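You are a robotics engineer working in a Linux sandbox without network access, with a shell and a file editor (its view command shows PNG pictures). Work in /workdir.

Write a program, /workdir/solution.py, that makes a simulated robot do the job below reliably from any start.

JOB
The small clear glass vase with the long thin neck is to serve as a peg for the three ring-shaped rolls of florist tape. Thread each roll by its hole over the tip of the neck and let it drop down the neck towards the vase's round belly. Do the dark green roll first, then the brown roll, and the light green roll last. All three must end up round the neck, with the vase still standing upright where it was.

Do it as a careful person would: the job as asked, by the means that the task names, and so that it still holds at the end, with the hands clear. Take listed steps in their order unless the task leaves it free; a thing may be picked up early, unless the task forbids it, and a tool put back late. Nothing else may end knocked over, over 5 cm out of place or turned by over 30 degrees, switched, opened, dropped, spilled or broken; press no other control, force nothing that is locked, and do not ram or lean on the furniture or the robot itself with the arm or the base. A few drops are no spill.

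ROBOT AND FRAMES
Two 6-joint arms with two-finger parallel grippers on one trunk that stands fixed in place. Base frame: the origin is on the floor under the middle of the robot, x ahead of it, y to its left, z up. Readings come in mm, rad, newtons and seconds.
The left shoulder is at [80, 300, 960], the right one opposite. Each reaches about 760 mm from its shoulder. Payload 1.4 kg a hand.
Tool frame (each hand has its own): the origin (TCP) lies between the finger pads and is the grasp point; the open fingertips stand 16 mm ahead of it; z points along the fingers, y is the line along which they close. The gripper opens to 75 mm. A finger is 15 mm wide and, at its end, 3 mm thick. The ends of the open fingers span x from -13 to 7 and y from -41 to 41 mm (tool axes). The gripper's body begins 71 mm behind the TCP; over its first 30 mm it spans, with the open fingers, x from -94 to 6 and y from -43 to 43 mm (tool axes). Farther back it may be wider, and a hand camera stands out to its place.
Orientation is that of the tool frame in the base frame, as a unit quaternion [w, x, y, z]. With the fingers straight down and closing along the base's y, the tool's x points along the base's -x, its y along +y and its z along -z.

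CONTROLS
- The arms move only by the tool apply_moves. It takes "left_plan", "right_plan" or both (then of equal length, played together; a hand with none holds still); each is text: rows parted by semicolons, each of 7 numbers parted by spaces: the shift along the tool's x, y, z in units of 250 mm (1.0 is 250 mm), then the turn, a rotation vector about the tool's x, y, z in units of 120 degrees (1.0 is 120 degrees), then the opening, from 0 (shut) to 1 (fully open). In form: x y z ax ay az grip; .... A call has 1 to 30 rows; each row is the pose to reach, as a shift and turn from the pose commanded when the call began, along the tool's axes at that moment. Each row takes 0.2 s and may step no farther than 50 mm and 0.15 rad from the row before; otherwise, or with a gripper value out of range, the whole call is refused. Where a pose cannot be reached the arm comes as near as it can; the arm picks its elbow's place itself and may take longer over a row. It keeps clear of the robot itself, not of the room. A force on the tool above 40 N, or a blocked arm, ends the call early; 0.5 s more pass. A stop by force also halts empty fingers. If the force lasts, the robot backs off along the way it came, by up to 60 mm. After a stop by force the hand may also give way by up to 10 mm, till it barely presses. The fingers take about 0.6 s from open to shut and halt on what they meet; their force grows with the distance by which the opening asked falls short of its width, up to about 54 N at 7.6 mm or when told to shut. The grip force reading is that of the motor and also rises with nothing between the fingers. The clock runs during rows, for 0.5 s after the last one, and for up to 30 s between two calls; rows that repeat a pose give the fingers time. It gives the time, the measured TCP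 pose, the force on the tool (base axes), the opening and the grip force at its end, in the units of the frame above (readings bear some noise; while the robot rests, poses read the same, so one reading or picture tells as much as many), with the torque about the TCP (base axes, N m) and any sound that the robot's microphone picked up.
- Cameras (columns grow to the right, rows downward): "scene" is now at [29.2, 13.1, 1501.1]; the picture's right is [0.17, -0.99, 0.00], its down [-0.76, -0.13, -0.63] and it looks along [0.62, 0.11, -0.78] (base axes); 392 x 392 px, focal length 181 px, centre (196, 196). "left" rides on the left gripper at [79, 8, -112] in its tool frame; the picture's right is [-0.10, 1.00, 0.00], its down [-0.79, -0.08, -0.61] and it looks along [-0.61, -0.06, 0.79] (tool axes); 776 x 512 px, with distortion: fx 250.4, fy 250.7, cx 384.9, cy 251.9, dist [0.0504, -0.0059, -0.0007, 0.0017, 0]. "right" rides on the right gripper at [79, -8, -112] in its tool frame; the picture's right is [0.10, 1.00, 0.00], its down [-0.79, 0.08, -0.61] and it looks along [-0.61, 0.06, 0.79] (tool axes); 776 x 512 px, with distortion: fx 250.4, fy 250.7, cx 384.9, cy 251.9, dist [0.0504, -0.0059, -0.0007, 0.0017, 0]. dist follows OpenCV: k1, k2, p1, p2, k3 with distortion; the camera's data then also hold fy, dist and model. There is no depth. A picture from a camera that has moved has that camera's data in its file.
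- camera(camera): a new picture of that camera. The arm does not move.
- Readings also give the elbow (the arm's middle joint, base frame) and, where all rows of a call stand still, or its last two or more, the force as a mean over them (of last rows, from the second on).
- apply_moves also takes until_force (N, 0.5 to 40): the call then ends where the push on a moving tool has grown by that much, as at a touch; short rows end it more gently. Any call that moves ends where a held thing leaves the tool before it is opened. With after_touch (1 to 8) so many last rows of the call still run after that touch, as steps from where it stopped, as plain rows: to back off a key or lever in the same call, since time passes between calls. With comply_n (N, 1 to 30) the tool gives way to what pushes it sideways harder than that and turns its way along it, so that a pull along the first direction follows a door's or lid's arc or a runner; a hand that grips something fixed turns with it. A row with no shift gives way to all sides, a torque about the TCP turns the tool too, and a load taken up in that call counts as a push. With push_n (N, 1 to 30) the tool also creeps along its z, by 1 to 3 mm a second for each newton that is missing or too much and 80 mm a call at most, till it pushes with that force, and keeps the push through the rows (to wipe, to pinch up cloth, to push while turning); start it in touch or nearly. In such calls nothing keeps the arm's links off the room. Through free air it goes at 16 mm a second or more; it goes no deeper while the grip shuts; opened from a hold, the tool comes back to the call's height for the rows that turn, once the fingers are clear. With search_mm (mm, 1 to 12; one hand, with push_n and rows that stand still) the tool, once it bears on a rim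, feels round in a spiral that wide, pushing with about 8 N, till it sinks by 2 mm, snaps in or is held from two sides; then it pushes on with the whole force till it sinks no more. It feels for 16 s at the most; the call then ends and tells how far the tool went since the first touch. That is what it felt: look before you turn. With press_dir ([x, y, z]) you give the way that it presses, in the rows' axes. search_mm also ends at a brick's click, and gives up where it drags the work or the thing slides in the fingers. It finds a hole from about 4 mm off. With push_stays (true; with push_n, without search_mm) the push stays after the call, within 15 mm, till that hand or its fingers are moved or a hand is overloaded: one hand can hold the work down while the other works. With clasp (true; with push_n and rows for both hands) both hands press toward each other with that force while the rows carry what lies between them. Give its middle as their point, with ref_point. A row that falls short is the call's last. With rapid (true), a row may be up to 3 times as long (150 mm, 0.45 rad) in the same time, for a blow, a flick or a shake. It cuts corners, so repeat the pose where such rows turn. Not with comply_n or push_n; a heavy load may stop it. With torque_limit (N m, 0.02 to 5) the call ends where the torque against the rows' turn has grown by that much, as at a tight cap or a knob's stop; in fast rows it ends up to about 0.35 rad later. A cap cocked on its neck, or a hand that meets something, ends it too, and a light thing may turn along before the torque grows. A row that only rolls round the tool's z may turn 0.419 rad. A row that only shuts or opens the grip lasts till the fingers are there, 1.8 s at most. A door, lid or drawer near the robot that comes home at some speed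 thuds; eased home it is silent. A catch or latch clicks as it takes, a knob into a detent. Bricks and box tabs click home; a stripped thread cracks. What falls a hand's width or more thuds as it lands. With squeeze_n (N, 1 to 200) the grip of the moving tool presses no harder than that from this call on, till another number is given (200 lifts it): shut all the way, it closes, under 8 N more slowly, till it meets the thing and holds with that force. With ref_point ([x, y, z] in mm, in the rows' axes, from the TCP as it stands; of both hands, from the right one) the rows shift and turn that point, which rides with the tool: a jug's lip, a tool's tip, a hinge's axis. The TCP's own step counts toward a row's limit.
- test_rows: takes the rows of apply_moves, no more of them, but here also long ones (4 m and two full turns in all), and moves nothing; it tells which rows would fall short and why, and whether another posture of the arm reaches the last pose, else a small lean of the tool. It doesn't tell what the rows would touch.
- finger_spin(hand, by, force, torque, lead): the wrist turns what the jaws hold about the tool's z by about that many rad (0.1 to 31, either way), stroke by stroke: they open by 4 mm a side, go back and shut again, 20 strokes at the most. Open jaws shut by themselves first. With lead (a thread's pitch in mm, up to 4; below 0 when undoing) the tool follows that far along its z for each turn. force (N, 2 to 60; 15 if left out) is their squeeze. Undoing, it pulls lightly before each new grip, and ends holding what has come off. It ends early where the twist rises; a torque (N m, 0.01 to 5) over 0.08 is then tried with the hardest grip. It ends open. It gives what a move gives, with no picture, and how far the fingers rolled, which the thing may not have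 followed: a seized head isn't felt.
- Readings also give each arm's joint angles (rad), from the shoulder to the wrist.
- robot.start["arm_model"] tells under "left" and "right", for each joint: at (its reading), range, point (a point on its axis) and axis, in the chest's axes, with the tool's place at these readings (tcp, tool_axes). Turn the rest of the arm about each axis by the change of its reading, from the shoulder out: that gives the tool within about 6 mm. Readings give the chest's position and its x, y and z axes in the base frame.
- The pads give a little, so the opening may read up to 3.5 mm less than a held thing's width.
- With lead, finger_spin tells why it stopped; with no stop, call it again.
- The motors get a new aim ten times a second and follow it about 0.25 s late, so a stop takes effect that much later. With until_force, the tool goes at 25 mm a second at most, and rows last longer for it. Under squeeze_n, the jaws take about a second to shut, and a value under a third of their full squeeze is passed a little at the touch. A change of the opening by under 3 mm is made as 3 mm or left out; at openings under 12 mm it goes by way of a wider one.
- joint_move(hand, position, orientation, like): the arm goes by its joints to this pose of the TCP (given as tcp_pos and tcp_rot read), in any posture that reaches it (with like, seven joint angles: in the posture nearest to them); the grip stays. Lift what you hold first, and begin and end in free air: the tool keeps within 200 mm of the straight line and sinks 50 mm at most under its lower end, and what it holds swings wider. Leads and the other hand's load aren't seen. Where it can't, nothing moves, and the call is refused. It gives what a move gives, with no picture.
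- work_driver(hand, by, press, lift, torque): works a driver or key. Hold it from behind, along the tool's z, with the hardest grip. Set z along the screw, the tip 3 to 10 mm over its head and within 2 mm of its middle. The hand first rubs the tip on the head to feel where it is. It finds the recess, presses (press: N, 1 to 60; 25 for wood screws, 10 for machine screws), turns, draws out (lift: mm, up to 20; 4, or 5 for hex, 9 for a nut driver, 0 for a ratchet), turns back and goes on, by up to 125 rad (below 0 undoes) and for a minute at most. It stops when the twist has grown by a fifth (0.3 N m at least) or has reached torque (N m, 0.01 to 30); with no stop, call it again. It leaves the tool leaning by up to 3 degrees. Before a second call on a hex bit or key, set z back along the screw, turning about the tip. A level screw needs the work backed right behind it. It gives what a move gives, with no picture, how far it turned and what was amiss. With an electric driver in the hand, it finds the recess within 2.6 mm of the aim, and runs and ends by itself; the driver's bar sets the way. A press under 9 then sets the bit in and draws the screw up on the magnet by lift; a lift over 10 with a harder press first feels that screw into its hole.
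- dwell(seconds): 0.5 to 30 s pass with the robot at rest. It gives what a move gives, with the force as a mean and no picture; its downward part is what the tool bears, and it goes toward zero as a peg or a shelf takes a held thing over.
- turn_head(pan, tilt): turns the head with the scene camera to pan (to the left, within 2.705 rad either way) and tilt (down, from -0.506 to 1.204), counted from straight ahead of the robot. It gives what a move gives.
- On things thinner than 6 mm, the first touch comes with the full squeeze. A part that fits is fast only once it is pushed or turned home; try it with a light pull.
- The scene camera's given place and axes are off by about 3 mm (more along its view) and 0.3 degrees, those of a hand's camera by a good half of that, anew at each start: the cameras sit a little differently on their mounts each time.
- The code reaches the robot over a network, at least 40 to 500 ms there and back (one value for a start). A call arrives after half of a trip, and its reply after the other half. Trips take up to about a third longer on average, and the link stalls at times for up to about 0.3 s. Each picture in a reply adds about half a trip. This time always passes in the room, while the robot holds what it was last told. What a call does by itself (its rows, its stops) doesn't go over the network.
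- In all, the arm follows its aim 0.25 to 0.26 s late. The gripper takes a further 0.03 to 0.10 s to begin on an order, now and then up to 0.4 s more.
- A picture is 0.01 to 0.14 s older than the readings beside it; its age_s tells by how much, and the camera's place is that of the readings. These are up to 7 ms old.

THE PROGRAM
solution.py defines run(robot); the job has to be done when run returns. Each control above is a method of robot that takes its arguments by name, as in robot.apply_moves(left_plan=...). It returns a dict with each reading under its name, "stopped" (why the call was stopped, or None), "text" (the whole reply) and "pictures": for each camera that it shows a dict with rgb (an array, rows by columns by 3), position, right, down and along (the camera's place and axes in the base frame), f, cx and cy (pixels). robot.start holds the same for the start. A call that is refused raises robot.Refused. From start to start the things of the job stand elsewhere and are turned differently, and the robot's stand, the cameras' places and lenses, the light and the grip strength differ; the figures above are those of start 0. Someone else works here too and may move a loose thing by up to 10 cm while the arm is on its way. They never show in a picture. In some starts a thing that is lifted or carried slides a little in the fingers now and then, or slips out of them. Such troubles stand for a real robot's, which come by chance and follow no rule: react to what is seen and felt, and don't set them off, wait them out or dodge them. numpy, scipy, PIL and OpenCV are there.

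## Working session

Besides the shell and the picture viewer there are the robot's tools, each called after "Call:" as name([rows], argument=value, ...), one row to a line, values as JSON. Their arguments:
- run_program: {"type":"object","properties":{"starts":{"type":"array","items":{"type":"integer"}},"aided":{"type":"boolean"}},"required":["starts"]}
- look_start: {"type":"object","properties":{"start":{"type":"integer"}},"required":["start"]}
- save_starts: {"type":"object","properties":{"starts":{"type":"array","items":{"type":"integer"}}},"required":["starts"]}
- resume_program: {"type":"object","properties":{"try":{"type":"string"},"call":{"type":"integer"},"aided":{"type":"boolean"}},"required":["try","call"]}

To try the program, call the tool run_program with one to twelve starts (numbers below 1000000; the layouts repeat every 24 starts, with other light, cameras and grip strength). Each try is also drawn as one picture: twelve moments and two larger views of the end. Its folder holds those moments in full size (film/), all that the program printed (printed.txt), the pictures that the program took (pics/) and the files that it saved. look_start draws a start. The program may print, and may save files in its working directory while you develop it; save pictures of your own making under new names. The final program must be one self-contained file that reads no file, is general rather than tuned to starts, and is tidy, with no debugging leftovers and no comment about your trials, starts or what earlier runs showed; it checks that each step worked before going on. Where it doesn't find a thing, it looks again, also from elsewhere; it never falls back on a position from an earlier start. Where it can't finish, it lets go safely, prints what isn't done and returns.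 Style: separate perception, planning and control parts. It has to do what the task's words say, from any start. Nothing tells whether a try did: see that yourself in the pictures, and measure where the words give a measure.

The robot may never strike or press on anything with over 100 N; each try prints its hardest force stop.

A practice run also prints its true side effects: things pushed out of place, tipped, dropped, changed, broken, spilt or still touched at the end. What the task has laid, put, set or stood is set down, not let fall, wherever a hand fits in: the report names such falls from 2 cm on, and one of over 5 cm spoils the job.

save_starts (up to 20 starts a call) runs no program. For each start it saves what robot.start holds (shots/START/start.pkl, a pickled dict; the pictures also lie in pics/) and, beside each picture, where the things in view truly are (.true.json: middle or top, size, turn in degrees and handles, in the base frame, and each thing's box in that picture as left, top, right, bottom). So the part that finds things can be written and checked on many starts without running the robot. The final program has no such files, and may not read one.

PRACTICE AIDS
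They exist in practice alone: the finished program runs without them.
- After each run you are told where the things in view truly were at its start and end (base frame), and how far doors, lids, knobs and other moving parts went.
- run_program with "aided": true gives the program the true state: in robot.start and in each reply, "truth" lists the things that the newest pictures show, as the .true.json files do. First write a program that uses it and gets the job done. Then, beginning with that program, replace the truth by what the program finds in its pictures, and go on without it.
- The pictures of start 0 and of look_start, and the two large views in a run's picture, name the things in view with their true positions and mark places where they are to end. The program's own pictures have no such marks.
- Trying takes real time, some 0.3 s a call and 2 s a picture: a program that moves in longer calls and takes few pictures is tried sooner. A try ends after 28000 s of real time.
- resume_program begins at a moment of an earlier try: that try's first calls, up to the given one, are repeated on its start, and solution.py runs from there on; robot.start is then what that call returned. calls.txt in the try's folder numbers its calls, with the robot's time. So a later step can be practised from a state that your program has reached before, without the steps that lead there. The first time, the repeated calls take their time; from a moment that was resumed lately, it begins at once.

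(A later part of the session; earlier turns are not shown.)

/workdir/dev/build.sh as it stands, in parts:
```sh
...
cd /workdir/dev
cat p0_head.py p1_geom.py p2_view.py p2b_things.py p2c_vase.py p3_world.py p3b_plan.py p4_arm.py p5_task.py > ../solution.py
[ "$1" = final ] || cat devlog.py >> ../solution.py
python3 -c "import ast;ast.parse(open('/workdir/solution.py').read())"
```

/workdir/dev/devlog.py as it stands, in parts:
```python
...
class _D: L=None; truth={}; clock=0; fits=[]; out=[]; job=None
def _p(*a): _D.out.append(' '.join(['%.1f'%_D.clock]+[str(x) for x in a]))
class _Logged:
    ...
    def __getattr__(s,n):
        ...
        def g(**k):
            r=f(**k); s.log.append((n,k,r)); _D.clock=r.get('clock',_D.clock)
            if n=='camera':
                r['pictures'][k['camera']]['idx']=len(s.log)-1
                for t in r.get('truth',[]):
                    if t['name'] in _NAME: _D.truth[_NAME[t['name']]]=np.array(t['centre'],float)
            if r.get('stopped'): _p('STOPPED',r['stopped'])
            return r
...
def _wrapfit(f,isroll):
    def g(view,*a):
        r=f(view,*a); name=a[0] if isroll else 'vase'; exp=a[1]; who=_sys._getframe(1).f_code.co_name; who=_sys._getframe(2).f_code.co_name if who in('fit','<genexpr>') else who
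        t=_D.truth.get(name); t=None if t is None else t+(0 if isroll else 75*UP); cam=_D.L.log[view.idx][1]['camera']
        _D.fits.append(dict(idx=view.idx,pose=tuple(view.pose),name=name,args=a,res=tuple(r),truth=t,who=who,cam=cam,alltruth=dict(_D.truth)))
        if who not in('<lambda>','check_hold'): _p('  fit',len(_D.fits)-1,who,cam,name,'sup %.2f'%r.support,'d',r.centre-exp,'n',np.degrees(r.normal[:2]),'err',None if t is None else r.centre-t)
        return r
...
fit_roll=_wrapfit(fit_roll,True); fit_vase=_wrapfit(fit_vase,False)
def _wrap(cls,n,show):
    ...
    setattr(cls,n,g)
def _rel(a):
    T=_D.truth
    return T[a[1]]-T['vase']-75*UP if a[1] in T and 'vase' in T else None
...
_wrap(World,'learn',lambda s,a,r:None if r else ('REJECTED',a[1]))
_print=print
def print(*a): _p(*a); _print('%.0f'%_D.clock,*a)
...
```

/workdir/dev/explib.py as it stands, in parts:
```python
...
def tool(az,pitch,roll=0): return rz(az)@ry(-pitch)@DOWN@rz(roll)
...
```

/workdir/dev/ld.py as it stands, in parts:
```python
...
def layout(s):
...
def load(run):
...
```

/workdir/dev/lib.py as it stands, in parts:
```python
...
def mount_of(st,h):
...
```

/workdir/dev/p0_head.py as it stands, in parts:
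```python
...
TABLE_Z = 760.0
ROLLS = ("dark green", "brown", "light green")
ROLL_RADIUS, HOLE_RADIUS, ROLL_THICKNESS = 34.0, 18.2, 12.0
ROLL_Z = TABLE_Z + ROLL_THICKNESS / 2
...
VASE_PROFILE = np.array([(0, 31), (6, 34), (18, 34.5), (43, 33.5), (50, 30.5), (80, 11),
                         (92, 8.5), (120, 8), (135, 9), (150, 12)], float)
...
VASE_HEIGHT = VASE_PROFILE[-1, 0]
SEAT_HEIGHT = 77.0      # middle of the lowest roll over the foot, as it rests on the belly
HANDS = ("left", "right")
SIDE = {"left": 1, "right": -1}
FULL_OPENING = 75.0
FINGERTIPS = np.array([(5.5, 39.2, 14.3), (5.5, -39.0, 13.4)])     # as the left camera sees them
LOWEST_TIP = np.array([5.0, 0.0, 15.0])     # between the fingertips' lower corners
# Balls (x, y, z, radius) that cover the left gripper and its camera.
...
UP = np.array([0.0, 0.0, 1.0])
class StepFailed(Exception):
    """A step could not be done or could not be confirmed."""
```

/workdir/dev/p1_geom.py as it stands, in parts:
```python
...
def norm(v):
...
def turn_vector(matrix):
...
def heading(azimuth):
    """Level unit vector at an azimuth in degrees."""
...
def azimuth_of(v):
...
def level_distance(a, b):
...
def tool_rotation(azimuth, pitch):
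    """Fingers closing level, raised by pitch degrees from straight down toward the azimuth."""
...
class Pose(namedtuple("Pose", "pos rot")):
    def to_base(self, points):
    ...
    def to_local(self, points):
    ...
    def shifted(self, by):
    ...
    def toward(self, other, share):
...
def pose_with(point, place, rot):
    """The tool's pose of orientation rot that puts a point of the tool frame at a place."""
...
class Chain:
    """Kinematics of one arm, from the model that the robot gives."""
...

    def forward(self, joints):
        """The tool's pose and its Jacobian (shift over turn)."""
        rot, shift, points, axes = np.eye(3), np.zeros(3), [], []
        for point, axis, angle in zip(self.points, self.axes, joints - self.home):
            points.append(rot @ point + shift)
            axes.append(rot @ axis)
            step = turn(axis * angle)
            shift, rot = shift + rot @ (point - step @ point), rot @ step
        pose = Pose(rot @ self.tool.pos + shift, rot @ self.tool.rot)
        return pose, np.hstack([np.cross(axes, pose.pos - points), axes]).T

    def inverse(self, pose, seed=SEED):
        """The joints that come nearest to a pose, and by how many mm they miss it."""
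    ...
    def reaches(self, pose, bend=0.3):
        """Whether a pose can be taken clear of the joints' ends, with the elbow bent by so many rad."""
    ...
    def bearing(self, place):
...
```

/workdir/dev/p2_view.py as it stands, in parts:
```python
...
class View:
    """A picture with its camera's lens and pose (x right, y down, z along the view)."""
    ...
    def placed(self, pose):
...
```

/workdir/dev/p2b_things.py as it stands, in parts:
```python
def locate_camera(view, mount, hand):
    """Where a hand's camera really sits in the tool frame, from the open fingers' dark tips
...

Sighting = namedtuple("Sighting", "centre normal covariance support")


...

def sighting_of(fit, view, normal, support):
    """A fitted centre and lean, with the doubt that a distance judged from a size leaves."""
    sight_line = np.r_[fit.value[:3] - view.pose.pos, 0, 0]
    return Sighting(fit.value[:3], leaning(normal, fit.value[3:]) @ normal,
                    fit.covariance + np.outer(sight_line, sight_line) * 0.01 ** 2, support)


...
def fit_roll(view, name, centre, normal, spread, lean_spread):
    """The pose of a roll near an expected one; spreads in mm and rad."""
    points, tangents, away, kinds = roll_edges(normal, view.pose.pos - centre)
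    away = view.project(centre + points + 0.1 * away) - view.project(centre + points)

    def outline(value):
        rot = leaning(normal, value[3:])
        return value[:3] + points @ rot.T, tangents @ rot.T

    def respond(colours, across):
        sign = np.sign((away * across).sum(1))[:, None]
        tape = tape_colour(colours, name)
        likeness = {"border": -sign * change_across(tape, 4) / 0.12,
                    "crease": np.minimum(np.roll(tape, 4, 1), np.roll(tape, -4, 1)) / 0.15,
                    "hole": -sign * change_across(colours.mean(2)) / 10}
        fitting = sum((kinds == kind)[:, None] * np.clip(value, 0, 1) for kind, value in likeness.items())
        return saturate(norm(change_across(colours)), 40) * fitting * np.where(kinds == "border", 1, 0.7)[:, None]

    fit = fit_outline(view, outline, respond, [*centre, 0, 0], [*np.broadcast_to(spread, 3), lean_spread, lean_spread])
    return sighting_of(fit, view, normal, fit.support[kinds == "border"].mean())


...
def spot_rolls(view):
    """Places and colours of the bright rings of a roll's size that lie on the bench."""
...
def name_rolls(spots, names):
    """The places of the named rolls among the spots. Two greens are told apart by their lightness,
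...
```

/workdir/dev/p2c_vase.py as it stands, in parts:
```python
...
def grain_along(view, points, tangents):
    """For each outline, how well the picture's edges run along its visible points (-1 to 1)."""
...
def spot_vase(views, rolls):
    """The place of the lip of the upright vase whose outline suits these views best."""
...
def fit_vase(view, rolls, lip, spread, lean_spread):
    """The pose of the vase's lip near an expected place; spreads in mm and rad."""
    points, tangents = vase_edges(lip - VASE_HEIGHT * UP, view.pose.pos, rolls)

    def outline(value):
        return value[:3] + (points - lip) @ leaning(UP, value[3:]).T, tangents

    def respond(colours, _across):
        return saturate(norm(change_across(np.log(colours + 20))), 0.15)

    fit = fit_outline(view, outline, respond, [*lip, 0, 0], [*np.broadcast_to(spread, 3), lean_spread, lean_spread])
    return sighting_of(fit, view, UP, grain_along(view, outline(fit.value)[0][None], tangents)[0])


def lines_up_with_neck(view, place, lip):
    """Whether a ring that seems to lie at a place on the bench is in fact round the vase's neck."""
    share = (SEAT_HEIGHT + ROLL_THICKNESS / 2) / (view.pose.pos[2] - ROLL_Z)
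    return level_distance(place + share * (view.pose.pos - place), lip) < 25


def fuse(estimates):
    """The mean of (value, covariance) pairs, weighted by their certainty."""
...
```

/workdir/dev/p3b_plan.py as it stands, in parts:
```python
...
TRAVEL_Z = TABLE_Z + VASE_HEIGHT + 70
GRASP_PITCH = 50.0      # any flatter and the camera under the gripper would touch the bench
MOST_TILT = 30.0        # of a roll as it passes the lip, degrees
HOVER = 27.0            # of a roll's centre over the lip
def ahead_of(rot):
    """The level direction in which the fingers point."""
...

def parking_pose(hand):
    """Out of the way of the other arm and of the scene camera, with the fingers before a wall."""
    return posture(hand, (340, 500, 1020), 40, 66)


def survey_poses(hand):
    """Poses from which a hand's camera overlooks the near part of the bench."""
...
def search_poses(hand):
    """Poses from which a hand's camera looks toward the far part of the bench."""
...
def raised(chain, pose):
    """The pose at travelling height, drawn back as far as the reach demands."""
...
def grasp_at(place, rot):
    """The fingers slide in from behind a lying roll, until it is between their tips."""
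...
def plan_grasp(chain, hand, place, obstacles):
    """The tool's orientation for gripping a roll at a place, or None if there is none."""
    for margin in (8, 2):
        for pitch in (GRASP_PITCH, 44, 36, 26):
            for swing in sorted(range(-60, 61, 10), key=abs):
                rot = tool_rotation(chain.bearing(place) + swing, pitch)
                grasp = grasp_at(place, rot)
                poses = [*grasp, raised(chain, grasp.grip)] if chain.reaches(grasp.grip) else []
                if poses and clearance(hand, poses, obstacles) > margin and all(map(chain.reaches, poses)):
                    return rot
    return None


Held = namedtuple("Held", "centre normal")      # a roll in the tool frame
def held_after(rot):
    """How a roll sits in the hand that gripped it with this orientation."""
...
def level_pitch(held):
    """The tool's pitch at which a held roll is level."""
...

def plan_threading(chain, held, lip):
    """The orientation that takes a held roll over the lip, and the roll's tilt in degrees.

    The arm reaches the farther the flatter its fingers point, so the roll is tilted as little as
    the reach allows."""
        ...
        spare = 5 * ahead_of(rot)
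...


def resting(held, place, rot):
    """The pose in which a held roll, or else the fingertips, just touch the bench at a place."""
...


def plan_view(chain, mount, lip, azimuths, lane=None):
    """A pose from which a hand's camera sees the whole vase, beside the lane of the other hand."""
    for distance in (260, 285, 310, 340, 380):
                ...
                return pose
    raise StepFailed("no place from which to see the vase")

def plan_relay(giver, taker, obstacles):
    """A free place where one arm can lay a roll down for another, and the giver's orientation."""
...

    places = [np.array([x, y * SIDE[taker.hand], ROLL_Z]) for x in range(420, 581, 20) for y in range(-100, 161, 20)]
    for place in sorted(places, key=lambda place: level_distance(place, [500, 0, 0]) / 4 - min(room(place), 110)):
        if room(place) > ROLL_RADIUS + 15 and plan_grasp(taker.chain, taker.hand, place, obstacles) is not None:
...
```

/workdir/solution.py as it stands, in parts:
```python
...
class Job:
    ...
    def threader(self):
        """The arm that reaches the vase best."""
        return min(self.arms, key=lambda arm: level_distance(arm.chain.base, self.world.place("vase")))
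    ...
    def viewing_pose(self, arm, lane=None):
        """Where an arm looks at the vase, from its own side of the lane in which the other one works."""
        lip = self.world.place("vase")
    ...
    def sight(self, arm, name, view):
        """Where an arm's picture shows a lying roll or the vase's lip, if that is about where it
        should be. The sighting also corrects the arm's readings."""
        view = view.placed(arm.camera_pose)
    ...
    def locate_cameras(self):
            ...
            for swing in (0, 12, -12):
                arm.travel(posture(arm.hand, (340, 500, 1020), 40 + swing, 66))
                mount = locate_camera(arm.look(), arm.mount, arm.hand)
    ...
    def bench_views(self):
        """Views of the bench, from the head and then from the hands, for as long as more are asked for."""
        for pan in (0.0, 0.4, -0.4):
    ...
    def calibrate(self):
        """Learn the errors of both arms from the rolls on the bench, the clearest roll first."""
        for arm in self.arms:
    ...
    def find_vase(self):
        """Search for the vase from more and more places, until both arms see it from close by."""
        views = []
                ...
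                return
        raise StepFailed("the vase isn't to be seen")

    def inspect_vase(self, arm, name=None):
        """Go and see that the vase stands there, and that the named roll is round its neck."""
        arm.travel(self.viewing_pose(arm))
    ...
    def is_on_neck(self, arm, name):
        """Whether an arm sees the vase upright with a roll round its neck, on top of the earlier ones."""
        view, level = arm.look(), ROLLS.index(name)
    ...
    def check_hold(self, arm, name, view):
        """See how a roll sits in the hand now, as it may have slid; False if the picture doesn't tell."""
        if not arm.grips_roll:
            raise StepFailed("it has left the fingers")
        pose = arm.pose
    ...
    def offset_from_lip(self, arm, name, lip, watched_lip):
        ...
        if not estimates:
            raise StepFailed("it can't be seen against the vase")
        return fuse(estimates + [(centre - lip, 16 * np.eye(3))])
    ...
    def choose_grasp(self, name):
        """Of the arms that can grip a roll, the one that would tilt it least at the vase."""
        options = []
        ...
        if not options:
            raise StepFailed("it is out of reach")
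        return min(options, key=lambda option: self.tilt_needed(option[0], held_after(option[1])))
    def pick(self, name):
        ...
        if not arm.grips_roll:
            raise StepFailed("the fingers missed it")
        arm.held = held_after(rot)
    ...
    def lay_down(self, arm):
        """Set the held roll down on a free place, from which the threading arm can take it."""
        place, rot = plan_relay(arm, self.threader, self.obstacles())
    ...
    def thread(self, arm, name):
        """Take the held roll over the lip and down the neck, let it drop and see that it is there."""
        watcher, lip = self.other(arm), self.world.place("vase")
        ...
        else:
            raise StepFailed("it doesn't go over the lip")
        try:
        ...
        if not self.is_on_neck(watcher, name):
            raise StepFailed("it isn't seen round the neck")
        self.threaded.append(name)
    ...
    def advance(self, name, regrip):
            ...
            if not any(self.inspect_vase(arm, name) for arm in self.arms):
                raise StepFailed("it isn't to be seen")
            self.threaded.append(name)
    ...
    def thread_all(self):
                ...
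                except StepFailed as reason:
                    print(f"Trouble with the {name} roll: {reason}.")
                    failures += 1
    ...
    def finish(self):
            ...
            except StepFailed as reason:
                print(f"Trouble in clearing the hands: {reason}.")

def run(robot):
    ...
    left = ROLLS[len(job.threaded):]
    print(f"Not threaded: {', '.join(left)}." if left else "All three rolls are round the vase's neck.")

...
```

```bash
cd /workdir/dev; mkdir -p old1 && cp p*.py devlog.py old1/
python3 - <<'E'
def sub(f,a,b):
    s=open(f).read(); assert s.count(a)==1,(f,a,s.count(a)); open(f,'w').write(s.replace(a,b))
sub('p0_head.py','LOWEST_TIP = np.array([5.0, 0.0, 15.0])','LOWEST_TIP = np.array([6.5, 0.0, 15.5])')
sub('p1_geom.py','''    def forward(self, joints):''','''    def with_tool_shift(self, shift):
        chain = copy.copy(self)
        chain.tool = Pose(self.tool.to_base(shift), self.tool.rot)
        return chain

    def forward(self, joints):''')
# sightings carry a clarity: 1 is the least that is believed
sub('p2b_things.py','''Sighting = namedtuple("Sighting", "centre normal covariance support")
''','''# A sighting is believed if its clarity, the support of the fit over the least that counts, is above 1.
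Sighting = namedtuple("Sighting", "centre normal covariance clarity")
LEAST_ROLL_SUPPORT, LEAST_VASE_SUPPORT = 0.22, 0.3
''')
sub('p2b_things.py','def sighting_of(fit, view, normal, support):','def sighting_of(fit, view, normal, clarity):')
sub('p2b_things.py','* 0.01 ** 2, support)','* 0.01 ** 2, clarity)')
sub('p2b_things.py','fit.support[kinds == "border"].mean())','fit.support[kinds == "border"].mean() / LEAST_ROLL_SUPPORT)')
sub('p2c_vase.py','''    return sighting_of(fit, view, UP, grain_along(view, outline(fit.value)[0][None], tangents)[0])
''','''    support = grain_along(view, outline(fit.value)[0][None], tangents)[0]
    return sighting_of(fit, view, UP, support / LEAST_VASE_SUPPORT)
''')
sub('p2c_vase.py','''    """Whether a ring that seems to lie at a place on the bench is in fact round the vase's neck."""
    share = (SEAT_HEIGHT + ROLL_THICKNESS / 2) / (view.pose.pos[2] - ROLL_Z)
    return level_distance(place + share * (view.pose.pos - place), lip) < 25
''','''    """Whether a ring that seems to lie at a place on the bench may in fact be round the vase's neck."""
    heights = SEAT_HEIGHT + ROLL_THICKNESS * np.arange(-1, len(ROLLS))[:, None]
    return level_distance(place + heights / (view.pose.pos[2] - ROLL_Z) * (view.pose.pos - place), lip).min() < 28
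''')
s=open('p3b_plan.py').read()
a=s.index('def plan_threading'); b=s.index('def resting')
s=s[:a]+'''def tilt_of(held, rot):
    return np.degrees(np.arccos(min((rot @ held.normal)[2], 1)))


def hover_offset(held, rot):
    """From the lip to a roll that hovers with its hole facing the lip."""
    return HOVER * (rot @ held.normal)


def reaches_neck(chain, held, lip, rot):
    places = [lip + hover_offset(held, rot), lip, lip - 65 * UP]
    return all(chain.reaches(pose_with(held.centre, place, rot)) for place in places)


def plan_threading(chain, held, lip):
    """The orientation that takes a held roll over the lip, and the roll's tilt in degrees.

    The arm reaches the farther the flatter its fingers point. The roll is tilted as little as
    leaves some reach to spare, and the more it has to be tilted, the less is spared."""
    for tilt in np.arange(0, MOST_TILT + 1, 2):
        rot = tool_rotation(chain.bearing(lip), level_pitch(held) + tilt)
        if reaches_neck(chain, held, lip + max(15 - 0.6 * tilt, 4) * ahead_of(rot), rot):
            return rot, tilt
    return None, np.inf


'''+s[b:]
s=s.replace('''    places = [np.array([x, y * SIDE[taker.hand], ROLL_Z]) for x in range(420, 581, 20) for y in range(-100, 161, 20)]
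''','''    places = [np.array([x, y, ROLL_Z]) for x in range(420, 581, 20) for y in range(-200, 201, 20)]
''')
open('p3b_plan.py','w').write(s)
E
cat > p3_world.py <<'E'
class World:
    """What is believed about the things, with a Kalman filter over their places and both arms' errors.

    An arm's errors are an offset of each joint and a sag of the three joints that bear its weight,
    in rad, and a shift of the tool.
    """

    ERROR_MEAN = np.r_[np.array([0, 6, -7, 20, 7, 0, 8, -12, 19]) / 1000, -1, 0, -3]
    ERROR_SPREAD = np.r_[np.array([12, 14, 10, 38, 25, 45, 6, 6, 11]) / 1000, 4, 5, 5.5]
    WOBBLE = np.array([1.5, 2, 2.5, 4, 4, 4]) / 1000        # what these leave unexplained, rad

    def __init__(self):
        self.on_bench, self.threaded, self.vase_known = [], [], False
        self.slot = {hand: slice(12 * i, 12 * i + 12) for i, hand in enumerate(HANDS)}
        self.slot.update({name: slice(24 + 2 * i, 26 + 2 * i) for i, name in enumerate(ROLLS + ("vase",))})
        self.state = np.r_[self.ERROR_MEAN, self.ERROR_MEAN, np.zeros(8)]
        self.doubt()

    def doubt(self):
        """Keep the estimates, but be as ready to change them as at the start."""
        self.covariance = np.diag(np.r_[self.ERROR_SPREAD, self.ERROR_SPREAD, np.full(8, 10)] ** 2)
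        self.vase_known = False

    @staticmethod
    def error_basis(jacobian):
        return np.hstack([np.eye(6), np.diag(jacobian[2] / -500)[:, 1:4]])

    def joint_errors(self, hand, jacobian):
        return self.error_basis(jacobian) @ self.state[self.slot[hand]][:9]

    def tool_shift(self, hand):
        return self.state[self.slot[hand]][9:]

    def place(self, name):
        """The middle of a lying roll, or of the vase's lip."""
        return np.r_[self.state[self.slot[name]], TABLE_Z + VASE_HEIGHT if name == "vase" else ROLL_Z]

    def put(self, name, place, spread):
        slot = self.slot[name]
        self.state[slot] = place[:2]
        self.covariance[slot] = self.covariance[:, slot] = 0
        self.covariance[slot, slot] = np.eye(2) * spread ** 2

    def obstacles(self, without=None):
        """Top centre and radius of the things on the bench; a vase that has been lost gets a wide berth."""
        rolls = [(self.place(name) + ROLL_THICKNESS / 2 * UP, ROLL_RADIUS) for name in self.on_bench if name != without]
        return rolls + [(self.place("vase"), VASE_PROFILE[:, 1].max() + (3 if self.vase_known else 100))]

    def sensitivity(self, arm, name):
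        """How a sighting's place and lean depend on the state, and their scatter beyond that."""
        pose, jacobian = arm.chain.forward(arm.true_joints)
        turns = jacobian[3:].T
        by_joint = np.vstack([jacobian[:3] + np.cross(turns, self.place(name) - pose.pos).T,
                              np.cross(turns, UP).T[:2]])
        by_state = np.zeros((5, len(self.state)))
        by_state[:, self.slot[arm.hand]] = -np.hstack([by_joint @ self.error_basis(jacobian), np.eye(5, 3) @ pose.rot])
        by_state[:2, self.slot[name]] = np.eye(2)
        lean = 0.02 if name == "vase" else 0.005
        return by_state, by_joint * self.WOBBLE ** 2 @ by_joint.T + np.diag([0.7, 0.7, 0.7, lean, lean]) ** 2

    def spread(self, arm, name):
        """How far from its believed place and lean an arm may see a thing."""
        by_state, scatter = self.sensitivity(arm, name)
        return np.sqrt(np.diag(by_state @ self.covariance @ by_state.T + scatter))

    def learn(self, arm, name, sighting):
        """Take in a sighting of an upright thing; False if it doesn't agree with what is known."""
        by_state, scatter = self.sensitivity(arm, name)
        gap = np.r_[sighting.centre - self.place(name), sighting.normal[:2]]
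        weight = np.linalg.inv(by_state @ self.covariance @ by_state.T + scatter + sighting.covariance)
        if gap @ weight @ gap > 40:
            return False
        gain = self.covariance @ by_state.T @ weight
        self.state += gain @ gap
        self.covariance -= gain @ by_state @ self.covariance
        return True


E
cat > p4_arm.py <<'E'
# ------------------------------------------------------------------------------------------------
# Control
# ------------------------------------------------------------------------------------------------

def eased(path):
    """The rows of a path after its first point, spaced so that the soft arm isn't set swinging."""
    rows = int(1.3 * (len(path) - 1)) + 1
    at = (len(path) - 1) * (1 - np.cos(np.pi * np.arange(1, rows + 1) / rows)) / 2
    return list(np.array([np.interp(at, np.arange(len(path)), values) for values in np.transpose(path)]).T)


class Arm:
    """Moves one arm to true poses, allowing for its joints' friction and its reading errors."""

    PLAY = np.array([2.5, 12, 6.5, 4.5, 3, 3]) / 1000       # how far a joint trails its command, rad
    GRIP_WIDTH = 2 * ROLL_RADIUS - 12       # asked of the fingers, so that they can't shut on the neck
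    SQUEEZE = 30.0                          # N

    def __init__(self, robot, hand, world):
        self.robot, self.hand, self.world = robot, hand, world
        self.model = Chain(robot.start, hand)
        self.take_readings(robot.start)
        self.command = self.joints.copy()
        self.droop = np.zeros(6)
        self.opening = FULL_OPENING
        self.held = None
        picture = View(robot.start["pictures"][hand]).pose
        read = self.model.forward(self.joints)[0]
        self.mount = self.given_mount = Pose(read.to_local(picture.pos), read.rot.T @ picture.rot)

    def take_readings(self, reply):
        w, x, y, z = reply[self.hand + "_tcp_rot"]
        read = Pose(np.array(reply[self.hand + "_tcp_pos"], float), Rotation.from_quat([x, y, z, w]).as_matrix())
        self.joints = self.model.inverse(read, np.array(reply[self.hand + "_joint angles"])[Chain.JOINTS])[0]
        self.width = reply[self.hand + "_grip_width"]

    def errors(self, joints):
        return self.world.joint_errors(self.hand, self.model.forward(joints)[1])

    @property
    def chain(self):
        """The kinematics that hold for the true joint angles."""
        return self.model.with_tool_shift(self.world.tool_shift(self.hand))

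    @property
    def true_joints(self):
        return self.joints + self.errors(self.joints)

    @property
    def pose(self):
        return self.chain.forward(self.true_joints)[0]

    @property
    def camera_pose(self):
        pose = self.pose
        return Pose(pose.to_base(self.mount.pos), pose.rot @ self.mount.rot)

    @property
    def roll(self):
        """Centre and normal of the held roll."""
        pose = self.pose
        return pose.to_base(self.held.centre), pose.rot @ self.held.normal

    @property
    def grips_roll(self):
        return self.opening < FULL_OPENING and -6 < self.width - 2 * ROLL_RADIUS < 2

    def look(self):
        """A picture of the hand's camera at rest, placed where the camera is believed to be."""
        for _ in range(3):
            view = View(self.robot.camera(camera=self.hand)["pictures"][self.hand])
            if norm(view.pose.pos - self.model.forward(self.joints)[0].to_base(self.given_mount.pos)) < 1.6:
                break
            self.take_readings(self.robot.dwell(seconds=0.5))
        return view.placed(self.camera_pose)

    def travel(self, pose):
        """Swing to a pose by the joints, through free air."""
        start, goal = self.true_joints, self.chain.inverse(pose)[0]
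        if abs(goal - start).max() > 0.02:
            self.follow(np.linspace(start, goal, int(abs(goal - start).max() / 0.09) + 2)[1:])

    def move(self, *poses, step=30.0):
        """Go through the poses in straight lines, step mm a row."""
        chain, joints, last, path = self.chain, self.true_joints, self.pose, []
        for pose in poses:
            if not chain.reaches(pose, bend=0.1):
                raise StepFailed(f"the {self.hand} arm doesn't reach far enough")
            rows = int(max(norm(pose.pos - last.pos) / step, norm(turn_vector(pose.rot @ last.rot.T)) / 0.08)) + 1
            for share in np.arange(1, rows + 1) / rows:
                joints = chain.inverse(last.toward(pose, share), joints)[0]
                path.append(joints)
            last = pose
        self.follow(path)

    def settle(self, pose, slack, axis=UP, step=8.0):
        """Go to a pose and trim the command until the tool is on the axis through it, and within
        the slack along that axis."""
        for _ in range(5):
            self.move(pose, step=step)
            miss = self.pose.pos - pose.pos
            if norm(np.cross(miss, axis)) < 1.5 and abs(miss @ axis) < slack:
                break

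    def rise(self):
        if self.pose.pos[2] < TRAVEL_Z - 30:
            self.move(raised(self.chain, self.pose))

    def park(self):
        self.rise()
        self.travel(parking_pose(self.hand))

    def follow(self, path):
        """Lead each joint along a path of true angles by as much as it trails."""
        commands, lead, before = [], self.command - self.joints - self.droop, self.joints
        for angles in path:
            joints = angles - self.errors(angles)
            lead = np.where(abs(joints - before) > 0.001, np.sign(joints - before) * self.PLAY, lead)
            commands.append(np.clip(joints + self.droop + lead, self.model.low + 0.04, self.model.high - 0.04))
            before = joints
        moved = abs(joints - self.joints) > 0.001
        self.send(eased([self.command] + commands) + commands[-1:])
        self.droop += 0.2 * moved * np.clip(joints - self.joints, -0.01, 0.01)

    def grip(self):
        self.opening = self.GRIP_WIDTH
        self.send([self.command] * 6, squeeze_n=self.SQUEEZE)

    def release(self):
        self.opening, self.held = FULL_OPENING, None
        self.send([self.command] * 4)

    def send(self, commands, **options):
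        """Play joint commands as rows of apply_moves."""
        rows = []
        for before, joints in zip([self.command] + commands, commands):
            a, b = self.model.forward(before)[0], self.model.forward(joints)[0]
            parts = int(max(norm(b.pos - a.pos) / 46, norm(turn_vector(b.rot @ a.rot.T)) / 0.13)) + 1
            rows += list(np.linspace(before, joints, parts + 1)[1:])
        for first in range(0, len(rows), 30):
            origin, lines = self.model.forward(self.command)[0], []
            for joints in rows[first:first + 30]:
                pose = self.model.forward(joints)[0]
                numbers = [*origin.to_local(pose.pos) / 250,
                           *turn_vector(origin.rot.T @ pose.rot) / np.radians(120), self.opening / FULL_OPENING]
                lines.append(" ".join(f"{number:.6f}" for number in numbers))
            try:
                reply = self.robot.apply_moves(**{self.hand + "_plan": "; ".join(lines)}, **options)
            except self.robot.Refused as refusal:
                raise StepFailed(f"a move of the {self.hand} arm was refused: {refusal}") from None
            self.take_readings(reply)
            if reply["stopped"] or "out of reach" in reply["text"]:
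                self.command = self.joints.copy()
                raise StepFailed(f"the {self.hand} arm stopped: {reply['stopped'] or 'out of reach'}")
            self.command = joints


E
cat > p5_task.py <<'E'
# ------------------------------------------------------------------------------------------------
# Looking: takes the cameras to where they see, and keeps the world up to date
# ------------------------------------------------------------------------------------------------

class Lookout:
    def __init__(self, robot, world, arms):
        self.robot, self.world, self.arms = robot, world, arms

    def other(self, arm):
        return self.arms[arm is self.arms[0]]

    def viewing_pose(self, arm, lane=None):
        """Where an arm looks at the vase, from its own side of the lane in which the other one works."""
        lip = self.world.place("vase")
        azimuth = self.other(arm).chain.bearing(lip) if lane is None else azimuth_of(lane)
        return plan_view(arm.chain, arm.mount, lip, azimuth - SIDE[arm.hand] * np.arange(85, 39, -5), lane)

    def fit(self, arm, name, view):
        """Fit a lying roll or the vase near its believed place."""
        place, spread = self.world.place(name), self.world.spread(arm, name)
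        spreads = np.hypot(spread[:3], 3), np.hypot(spread[3:].max(), 0.02)
        if name == "vase":
            return fit_vase(view, len(self.world.threaded), place, *spreads)
        return fit_roll(view, name, place, UP, *spreads)

    def sight(self, arm, name, view):
        """Where an arm's picture shows a lying roll or the vase's lip, if that is about where it
        should be. The sighting also corrects the arm's readings."""
        view = view.placed(arm.camera_pose)
        seen = self.fit(arm, name, view)
        if seen.clarity < 1 or not self.world.learn(arm, name, seen):
            return None
        return arm.camera_pose.to_base(view.pose.to_local(seen.centre))

    def confirm(self, arm, name):
        """As sight, for a thing that has to be there."""
        place = self.sight(arm, name, arm.look())
        if place is None:
            self.lose(name)
        return place

    def lose(self, name):
        if name == "vase":
            self.world.vase_known = False
        raise StepFailed(f"the {name if name == 'vase' else 'roll'} isn't seen where it was")

    def locate_cameras(self):
        for arm in self.arms:
            for swing in (0, 12, -12):
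                arm.travel(parking_pose(arm.hand, swing))
                mount = locate_camera(arm.look(), arm.given_mount, arm.hand)
                if mount is not None:
                    arm.mount = mount
                    break

    def bench_views(self):
        """Views of the bench, from the head and then from the hands, for as long as more are asked for."""
        for pan in (0.0, 0.4, -0.4):
            self.robot.turn_head(pan=pan, tilt=0.85)
            yield View(self.robot.camera(camera="scene")["pictures"]["scene"])
        for arm in self.arms:
            for pose in survey_poses(arm.hand):
                arm.travel(pose)
                view = arm.look()
                arm.park()
                yield view

    def find_rolls(self):
        """Look for the rolls that aren't yet threaded, until the next of them is seen."""
        names, spots = ROLLS[len(self.world.threaded):], []
        for view in self.bench_views():
            for spot in spot_rolls(view):
                on_neck = lines_up_with_neck(view, spot.place, self.world.place("vase"))
                if not on_neck and all(level_distance(spot.place, known.place) > 45 for known in spots):
                    spots.append(spot)
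            places = name_rolls(spots, names)
            if names[0] in places:
                break
        for name, place in places.items():
            self.world.put(name, place, 6.0)
        self.world.on_bench = list(places)

    def calibrate(self):
        """Learn the errors of both arms from the rolls on the bench, the clearest roll first."""
        self.locate_cameras()
        self.find_rolls()
        for arm in self.arms:
            for pose in survey_poses(arm.hand):
                arm.travel(pose)
                view = arm.look()
                for name in sorted(self.world.on_bench, key=lambda name: -self.fit(arm, name, view).clarity):
                    self.sight(arm, name, view)
            arm.park()

    def find_vase(self):
        """Search for the vase from more and more places, until both arms see it from close by."""
        views = []
        for poses in zip(*(search_poses(arm.hand) for arm in self.arms)):
            for arm, pose in zip(self.arms, poses):
                arm.travel(pose)
                views.append(arm.look())
                arm.park()
            self.world.put("vase", spot_vase(views, len(self.world.threaded)), 7.0)
            if all(self.inspect_vase(arm) for arm in self.arms):
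                self.world.vase_known = True
                return
        raise StepFailed("the vase isn't to be seen")

    def inspect_vase(self, arm, name=None):
        """Go and see that the vase stands there, and that the named roll is round its neck."""
        pose = self.viewing_pose(arm)
        if pose is None:
            return False
        arm.travel(pose)
        seen = self.is_on_neck(arm, name) if name else self.sight(arm, "vase", arm.look()) is not None
        arm.park()
        return seen

    def is_on_neck(self, arm, name):
        """Whether an arm sees the vase upright with a roll round its neck, on top of the earlier ones."""
        view, level = arm.look(), ROLLS.index(name)
        vase = fit_vase(view, level + 1, self.world.place("vase"), 6.0, 0.03)
        seat = vase.centre + (SEAT_HEIGHT + level * ROLL_THICKNESS - VASE_HEIGHT) * UP
        roll = fit_roll(view, name, seat, UP, 5.0, 0.12)
        return min(vase.clarity, roll.clarity) > 1 and norm(roll.centre - seat) < HOLE_RADIUS

    @staticmethod
    def check_hold(arm, name, view):
        """See how a roll sits in the hand now, as it may have slid; False if the picture doesn't tell."""
        if not arm.grips_roll:
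            raise StepFailed("it has left the fingers")
        roughly = fit_roll(view, name, *arm.roll, 7.0, 0.2)
        seen = max((fit_roll(view, name, *guess, 2.5, 0.06) for guess in (arm.roll, roughly[:2])),
                   key=lambda sighting: sighting.clarity)
        if seen.clarity > 1:
            arm.held = Held(arm.pose.to_local(seen.centre), seen.normal @ arm.pose.rot)
        return seen.clarity > 1


class LipGauge:
    """Measures a held roll against the vase's lip, by the cameras of the carrying and the watching
    hand. As the arms err differently, each has its own idea of where the lip is."""

    def __init__(self, lookout, arm, name):
        self.lookout, self.arm, self.name = lookout, arm, name
        self.watcher, self.rolls = lookout.other(arm), len(lookout.world.threaded)
        lookout.check_hold(arm, name, arm.look())
        self.lip, self.watched_lip = lookout.confirm(arm, "vase"), lookout.confirm(self.watcher, "vase")

    def measure(self):
        """Where the roll's centre is from the lip."""
        own_view, side_view = self.arm.look(), self.watcher.look()
        hold_seen = self.lookout.check_hold(self.arm, self.name, own_view)
        centre, normal = self.arm.roll
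        if centre[2] > self.lip[2] + ROLL_THICKNESS:
            vase = fit_vase(side_view, self.rolls, self.watched_lip, 3.0, 0.01)
            if vase.clarity < 0.8 or level_distance(vase.centre, self.watched_lip) > 5:
                self.lookout.lose("vase")
            self.watched_lip += 0.6 * (vase.centre - self.watched_lip)
        for spread in (4.5, 3.0):
            vase = fit_vase(own_view, self.rolls, self.lip, spread, 0.01)
            roll = fit_roll(side_view, self.name, self.watched_lip + centre - self.lip, normal, spread, 0.04)
            estimates = []
            if hold_seen and vase.clarity > 1:
                estimates.append((centre - vase.centre, vase.covariance[:3, :3] + 0.5 * np.eye(3)))
            if roll.clarity > 1:
                estimates.append((roll.centre - self.watched_lip, 2 * roll.covariance[:3, :3] + 0.5 * np.eye(3)))
            if not estimates:
                raise StepFailed("it can't be seen against the vase")
            self.lip = centre - fuse(estimates + [(centre - self.lip, 25 * np.eye(3))])
        return centre - self.lip


# ------------------------------------------------------------------------------------------------
# The job
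# ------------------------------------------------------------------------------------------------

class Job:
    ATTEMPTS = 10       # for each roll

    def __init__(self, robot):
        self.world = World()
        self.arms = [Arm(robot, hand, self.world) for hand in HANDS]
        self.lookout = Lookout(robot, self.world, self.arms)
        self.calibrated = False

    @property
    def threader(self):
        """The arm that reaches the vase best."""
        return min(self.arms, key=lambda arm: level_distance(arm.chain.base, self.world.place("vase")))

    def tilt_needed(self, arm, held):
        return plan_threading(arm.chain, held, self.world.place("vase"))[1]

    def tilt_allowed(self):
        """Beyond this tilt it pays to lay a roll down and have the threading arm grip it afresh."""
        return max(self.tilt_needed(self.threader, held_after(tool_rotation(0, GRASP_PITCH))) + 6, 16)

    def choose_grasp(self, name):
        """Of the arms that can grip a roll, the one that would tilt it least at the vase."""
        options = []
        for arm in (self.threader, self.lookout.other(self.threader)):
            rot = plan_grasp(arm.chain, arm.hand, self.world.place(name), self.world.obstacles(name))
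            if rot is not None:
                options.append((arm, rot))
        if not options:
            raise StepFailed("it is out of reach")
        return min(options, key=lambda option: self.tilt_needed(option[0], held_after(option[1])))

    def pick(self, name):
        """Grip a roll across its diameter and lift it; gives the arm that holds it."""
        arm, rot = self.choose_grasp(name)
        grasp = grasp_at(self.world.place(name), rot)
        arm.travel(raised(arm.chain, grasp.high))
        arm.move(grasp.high)
        grasp = grasp_at(self.lookout.confirm(arm, name), rot)
        for _ in range(3):
            arm.settle(grasp.low, 3.0, step=20.0)
            grasp = grasp_at(self.lookout.confirm(arm, name), rot)
            if level_distance(arm.pose.pos, grasp.low.pos) < 3.0:
                break
        arm.settle(grasp.grip, 1.8, step=5.0)
        arm.grip()
        if not arm.grips_roll:
            raise StepFailed("the fingers missed it")
        arm.held = held_after(rot)
        self.world.on_bench.remove(name)
        arm.move(arm.pose.shifted(25 * UP), step=12.0)
        self.lookout.check_hold(arm, name, arm.look())
        arm.rise()
        return arm

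    def lay_down(self, arm, name):
        """Set the held roll down on a free place, from which the threading arm can take it."""
        place, rot = plan_relay(arm, self.threader, self.world.obstacles())
        arm.travel(raised(arm.chain, resting(arm.held, place, rot)))
        arm.move(resting(arm.held, place, rot).shifted(25 * UP))
        self.lookout.check_hold(arm, name, arm.look())
        arm.settle(resting(arm.held, place, rot), 2.5, step=4.0)
        arm.release()
        arm.move(arm.pose.shifted(25 * UP - 15 * ahead_of(rot)), step=12.0)

    def thread(self, arm, name):
        """Take the held roll over the lip and down the neck, let it drop and see that it is there."""
        watcher, lip = self.lookout.other(arm), self.world.place("vase")
        lane = heading(arm.chain.bearing(lip))
        waiting = pose_with(arm.held.centre, lip - 115 * lane + 60 * UP, tool_rotation(azimuth_of(lane), 48))
        watching = self.lookout.viewing_pose(watcher, lane)
        if watching is None:
            raise StepFailed("there is no place from which to watch")
        watcher.travel(watching)
        arm.travel(waiting)
        gauge = LipGauge(self.lookout, arm, name)
        rot = self.pass_lip(arm, gauge, lane)
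        try:
            drop = 12 + 15 * np.sin(np.radians(tilt_of(arm.held, rot)))
            height = SEAT_HEIGHT + len(self.world.threaded) * ROLL_THICKNESS + drop
            arm.settle(pose_with(arm.held.centre, gauge.lip + (height - VASE_HEIGHT) * UP, rot), 4.0)
        finally:
            arm.release()
            arm.move(arm.pose.shifted(10 * UP - 25 * lane), arm.pose.shifted(30 * UP - 90 * lane), step=12.0)
        if not self.lookout.is_on_neck(watcher, name):
            raise StepFailed("it isn't seen round the neck")
        self.world.threaded.append(name)

    def pass_lip(self, arm, gauge, lane):
        """Centre the roll over the lip and lower it until the lip is through its hole; gives the
        tool's orientation."""
        def go(offset, slack):
            arm.settle(pose_with(arm.held.centre, gauge.lip + offset, rot), slack, axis=rot @ arm.held.normal)
            return gauge.measure()

        rot = self.threading_rotation(arm, gauge.lip)
        arm.move(pose_with(arm.held.centre, gauge.lip - 45 * lane + (HOVER + 12) * UP, rot))
        for _ in range(8):
            rot = self.threading_rotation(arm, gauge.lip, rot)
            if norm(np.cross(go(hover_offset(arm.held, rot), 5.0), rot @ arm.held.normal)) > 2.2:
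                continue
            hovering, through = arm.pose, False
            try:
                offset = go(-10 * UP + 4 * np.sin(np.radians(tilt_of(arm.held, rot))) * lane, 6.0)
                through = offset[2] < 0 and norm(offset[:2]) < HOLE_RADIUS - 6
            finally:
                if not through:
                    arm.move(hovering, step=8.0)
            if through:
                return rot
        raise StepFailed("it doesn't go over the lip")

    def threading_rotation(self, arm, lip, present=None):
        """The tool's orientation at the lip: the present one, unless the reach or a slide rules it out."""
        rot, tilt = plan_threading(arm.chain, arm.held, lip)
        if present is not None and tilt_of(arm.held, present) < min(tilt, MOST_TILT) + 4:
            if reaches_neck(arm.chain, arm.held, lip, present):
                return present
        if rot is None or tilt > self.tilt_allowed() + 2:
            raise StepFailed("held like this, it can't be brought over the vase")
        return rot

    def clear_hands(self, name):
        """Set down a roll that is still held, open the fingers and take both arms out of the way."""
        for arm in sorted(self.arms, key=lambda arm: arm.held is not None):
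            if arm.held is not None and arm.grips_roll:
                arm.rise()
                self.lay_down(arm, name)
            elif arm.opening < FULL_OPENING or arm.width < FULL_OPENING - 1:
                arm.release()
            arm.park()

    def attempt(self, name):
        """From any state, thread a roll, or at least bring it within reach of the threading arm."""
        self.clear_hands(name)
        if not self.calibrated:
            self.lookout.calibrate()
            self.calibrated = True
        if not self.world.vase_known:
            self.lookout.find_vase()
        self.lookout.find_rolls()
        if name in self.world.on_bench:
            arm = self.pick(name)
            if self.tilt_needed(arm, arm.held) <= self.tilt_allowed():
                self.thread(arm, name)
        elif any(self.lookout.inspect_vase(arm, name) for arm in self.arms):
            self.world.threaded.append(name)
        else:
            raise StepFailed("it isn't to be seen")

    def work_on(self, name):
        """Whether a roll got threaded. After repeated trouble, nothing that was learnt is trusted."""
        failures = 0
        for _ in range(self.ATTEMPTS):
            try:
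                self.attempt(name)
            except StepFailed as reason:
                print(f"Trouble with the {name} roll: {reason}.")
                failures += 1
                if failures % 3 == 0:
                    self.world.doubt()
                    self.calibrated = False
            if name in self.world.threaded:
                return True
        return False

    def finish(self, name):
        for _ in range(3):
            try:
                return self.clear_hands(name)
            except StepFailed as reason:
                print(f"Trouble in clearing the hands: {reason}.")


def run(robot):
    job = Job(robot)
    for name in ROLLS:
        if not job.work_on(name):
            break
    job.finish(name)
    left = ROLLS[len(job.world.threaded):]
    print(f"Not threaded: {', '.join(left)}." if left else "All three rolls are round the vase's neck.")
E
python3 - <<'E'
def sub(f,a,b):
    s=open(f).read(); assert s.count(a)==1,(f,a,s.count(a)); open(f,'w').write(s.replace(a,b))
sub('p3b_plan.py','def parking_pose(hand):','def parking_pose(hand, swing=0):')
sub('p3b_plan.py','(340, 500, 1020), 40, 66)','(340, 500, 1020), 40 + swing, 66)')
sub('p3b_plan.py','''    raise StepFailed("no place from which to see the vase")''','''    return None''')
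sub('p3b_plan.py','beside the lane of the other hand."""','beside the lane of the other hand,\n    or None if there is none."""')
sub('devlog.py',"'sup %.2f'%r.support","'clar %.2f'%r.clarity")
s=open('devlog.py').read()
a=s.index('def _rel'); b=s.index('_print=print')
s=s[:a]+'''def _rel(n):
    T=_D.truth
    return T[n]-T['vase']-75*UP if n in T and 'vase' in T else None
_wrap(Arm,'settle',lambda s,a,r:(s.hand,'miss',s.pose.pos-a[0].pos,np.degrees(turn_vector(s.pose.rot@a[0].rot.T)),'F',_D.L.log[-1][2][s.hand+'_wrist_force'],'elbow %.2f'%s.true_joints[2],'call',len(_D.L.log)-1))
_wrap(Arm,'grip',lambda s,a,r:(s.hand,s.width,'call',len(_D.L.log)-1))
_wrap(Arm,'release',lambda s,a,r:(s.hand,s.width,'call',len(_D.L.log)-1))
_wrap(Job,'lay_down',lambda s,a,r:(a[0].hand,))
_wrap(Lookout,'is_on_neck',lambda s,a,r:(a[1],r))
_wrap(LipGauge,'measure',lambda s,a,r:(r,'true',_rel(s.name),'tilt %.0f'%tilt_of(s.arm.held,s.arm.pose.rot)))
_ch=Lookout.check_hold
def _chk(arm,name,view):
    r=_ch(arm,name,view); _p('check_hold',r,len(_D.fits)-1,'clar %.2f'%max(f['res'][3] for f in _D.fits[-2:]),arm.held.centre,'pitch %.1f'%level_pitch(arm.held),'ny %.1f'%np.degrees(arm.held.normal[1])); return r
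Lookout.check_hold=staticmethod(_chk)
_wrap(Job,'choose_grasp',lambda s,a,r:(a[0],r[0].hand,round(level_pitch(held_after(r[1]))),'tilt',s.tilt_needed(r[0],held_after(r[1]))))
_wrap(Lookout,'find_rolls',lambda s,a,r:(*[(n,s.world.place(n)[:2]) for n in s.world.on_bench],))
_wrap(World,'learn',lambda s,a,r:None if r else ('REJECTED',a[1]))
'''+s[b:]
open('devlog.py','w').write(s)
sub('ov.py','r.support','r.clarity')
E
./build.sh; cat > k9.py <<'E'
from lib import *
L=load('014_start205'); st=L[0][2]; C={h:Chain(st,h) for h in HANDS}; held=held_after(tool_rotation(0,50)); M={h:mount_of(st,h) for h in HANDS}
t=time.time()
for lay in range(24):
    lip=layout(lay)['vase']*[1,1,0]+910*UP; h=min(HANDS,key=lambda h:level_distance(C[h].base,lip)); o=HANDS[h=='left']; lane=heading(C[h].bearing(lip))
    w=pose_with(held.centre,lip-115*lane+60*UP,tool_rotation(azimuth_of(lane),48))
    print(lay,h,plan_threading(C[h],held,lip)[1],plan_threading(C[o],held,lip)[1],C[h].reaches(w),w.pos[2].round(),plan_view(C[o],M[o],lip,azimuth_of(lane)-SIDE[o]*np.arange(85,39,-5),lane) is not None,end=' | ' if lay%3<2 else '\n')
print(time.time()-t)
E
python3 k9.py; python3 - <<'E'
import glob,pickle,numpy as np
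for d in sorted(glob.glob('/workdir/runs/01[24]_*')):
    L=pickle.load(open(d+'/log.pkl','rb')); first={}; moved={}
    for n,k,r in L:
        for t in r.get('truth',[]):
            c=np.array(t['centre']); key=t['name']
            if 'tape' in key and c[2]>767: first[key]=None
            if key in first and first[key] is not None and np.linalg.norm(c-first[key])>8 and key not in('crepe petal',): moved.setdefault(key,(first[key],c))
            first.setdefault(key,c)
    print(d[-8:],{k:v for k,v in moved.items()} or '',end='; ')
E
```

```text
0 right 8.0 12.0 True 981.0 True | 1 left 0.0 14.0 True 981.0 True | 2 left 8.0 8.0 True 981.0 True
3 right 0.0 12.0 True 981.0 True | 4 left 14.0 24.0 True 981.0 True | 5 left 6.0 6.0 True 981.0 True
6 left 0.0 inf True 981.0 True | 7 right 16.0 inf True 981.0 True | 8 right 16.0 26.0 True 981.0 True
9 left 0.0 4.0 True 981.0 True | 10 left 12.0 inf True 981.0 True | 11 right 8.0 28.0 True 981.0 True
12 right 10.0 16.0 True 981.0 True | 13 right 12.0 inf True 981.0 True | 14 left 12.0 inf True 981.0 True
15 left 0.0 8.0 True 981.0 True | 16 right 0.0 2.0 True 981.0 True | 17 right 14.0 inf True 981.0 True
18 right 2.0 18.0 True 981.0 True | 19 left 20.0 inf True 981.0 True | 20 right 20.0 26.0 True 981.0 True
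21 right 0.0 16.0 True 981.0 True | 22 right 6.0 18.0 True 981.0 True | 23 left 8.0 18.0 True 981.0 True
1.8345069885253906
start200 ; start201 ; start202 {'paper bud': (array([984., 426., 767.]), array([1026.,  431.,  767.]))}; start203 ; start204 ; start205 ; start206 ; start207 ; start205 ; start208 ; start209 ; start210 ; start211 ; start212 ; start213 ; start214 ; start215 ; start216 ; start217 ; start218 ; 
```

```bash
cd /workdir; ls; ls dev; wc -l solution.py dev/p*.py dev/devlog.py; cat dev/build.sh
```

```text
dev
pics
runs
shots
show_truth.py
solution.py
start0
a1.py
a2.py
a3.py
build.sh
crop.py
devlog.py
e1.py
e2.py
e3.py
e4.py
e5.py
e6.py
explib.py
j1.py
k1.py
k2.py
k3.py
k4.py
k5.py
k6.py
k7.py
k8.py
k9.py
kin0.py
ld.py
lib.py
mont.py
old1
ov.py
p0_head.py
p1_geom.py
p2_view.py
p2b_things.py
p2c_vase.py
p3_world.py
p3b_plan.py
p4_arm.py
p5_task.py
pv_tmp.py
sightings.pkl
sol_keep_012.py
stats.py
t1.py
t2.py
t3.py
t4.py
t5.py
t6.py
v1.py
v2.py
v3.py
v4.py
vis0.py
  1306 solution.py
    48 dev/p0_head.py
   122 dev/p1_geom.py
   121 dev/p2_view.py
   129 dev/p2b_things.py
    75 dev/p2c_vase.py
    78 dev/p3_world.py
   151 dev/p3b_plan.py
   157 dev/p4_arm.py
   359 dev/p5_task.py
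     8 dev/pv_tmp.py
    66 dev/devlog.py
  2620 total
#!/bin/sh
cd /workdir/dev
cat p0_head.py p1_geom.py p2_view.py p2b_things.py p2c_vase.py p3_world.py p3b_plan.py p4_arm.py p5_task.py > ../solution.py
[ "$1" = final ] || cat devlog.py >> ../solution.py
python3 -c "import ast;ast.parse(open('/workdir/solution.py').read())"
```

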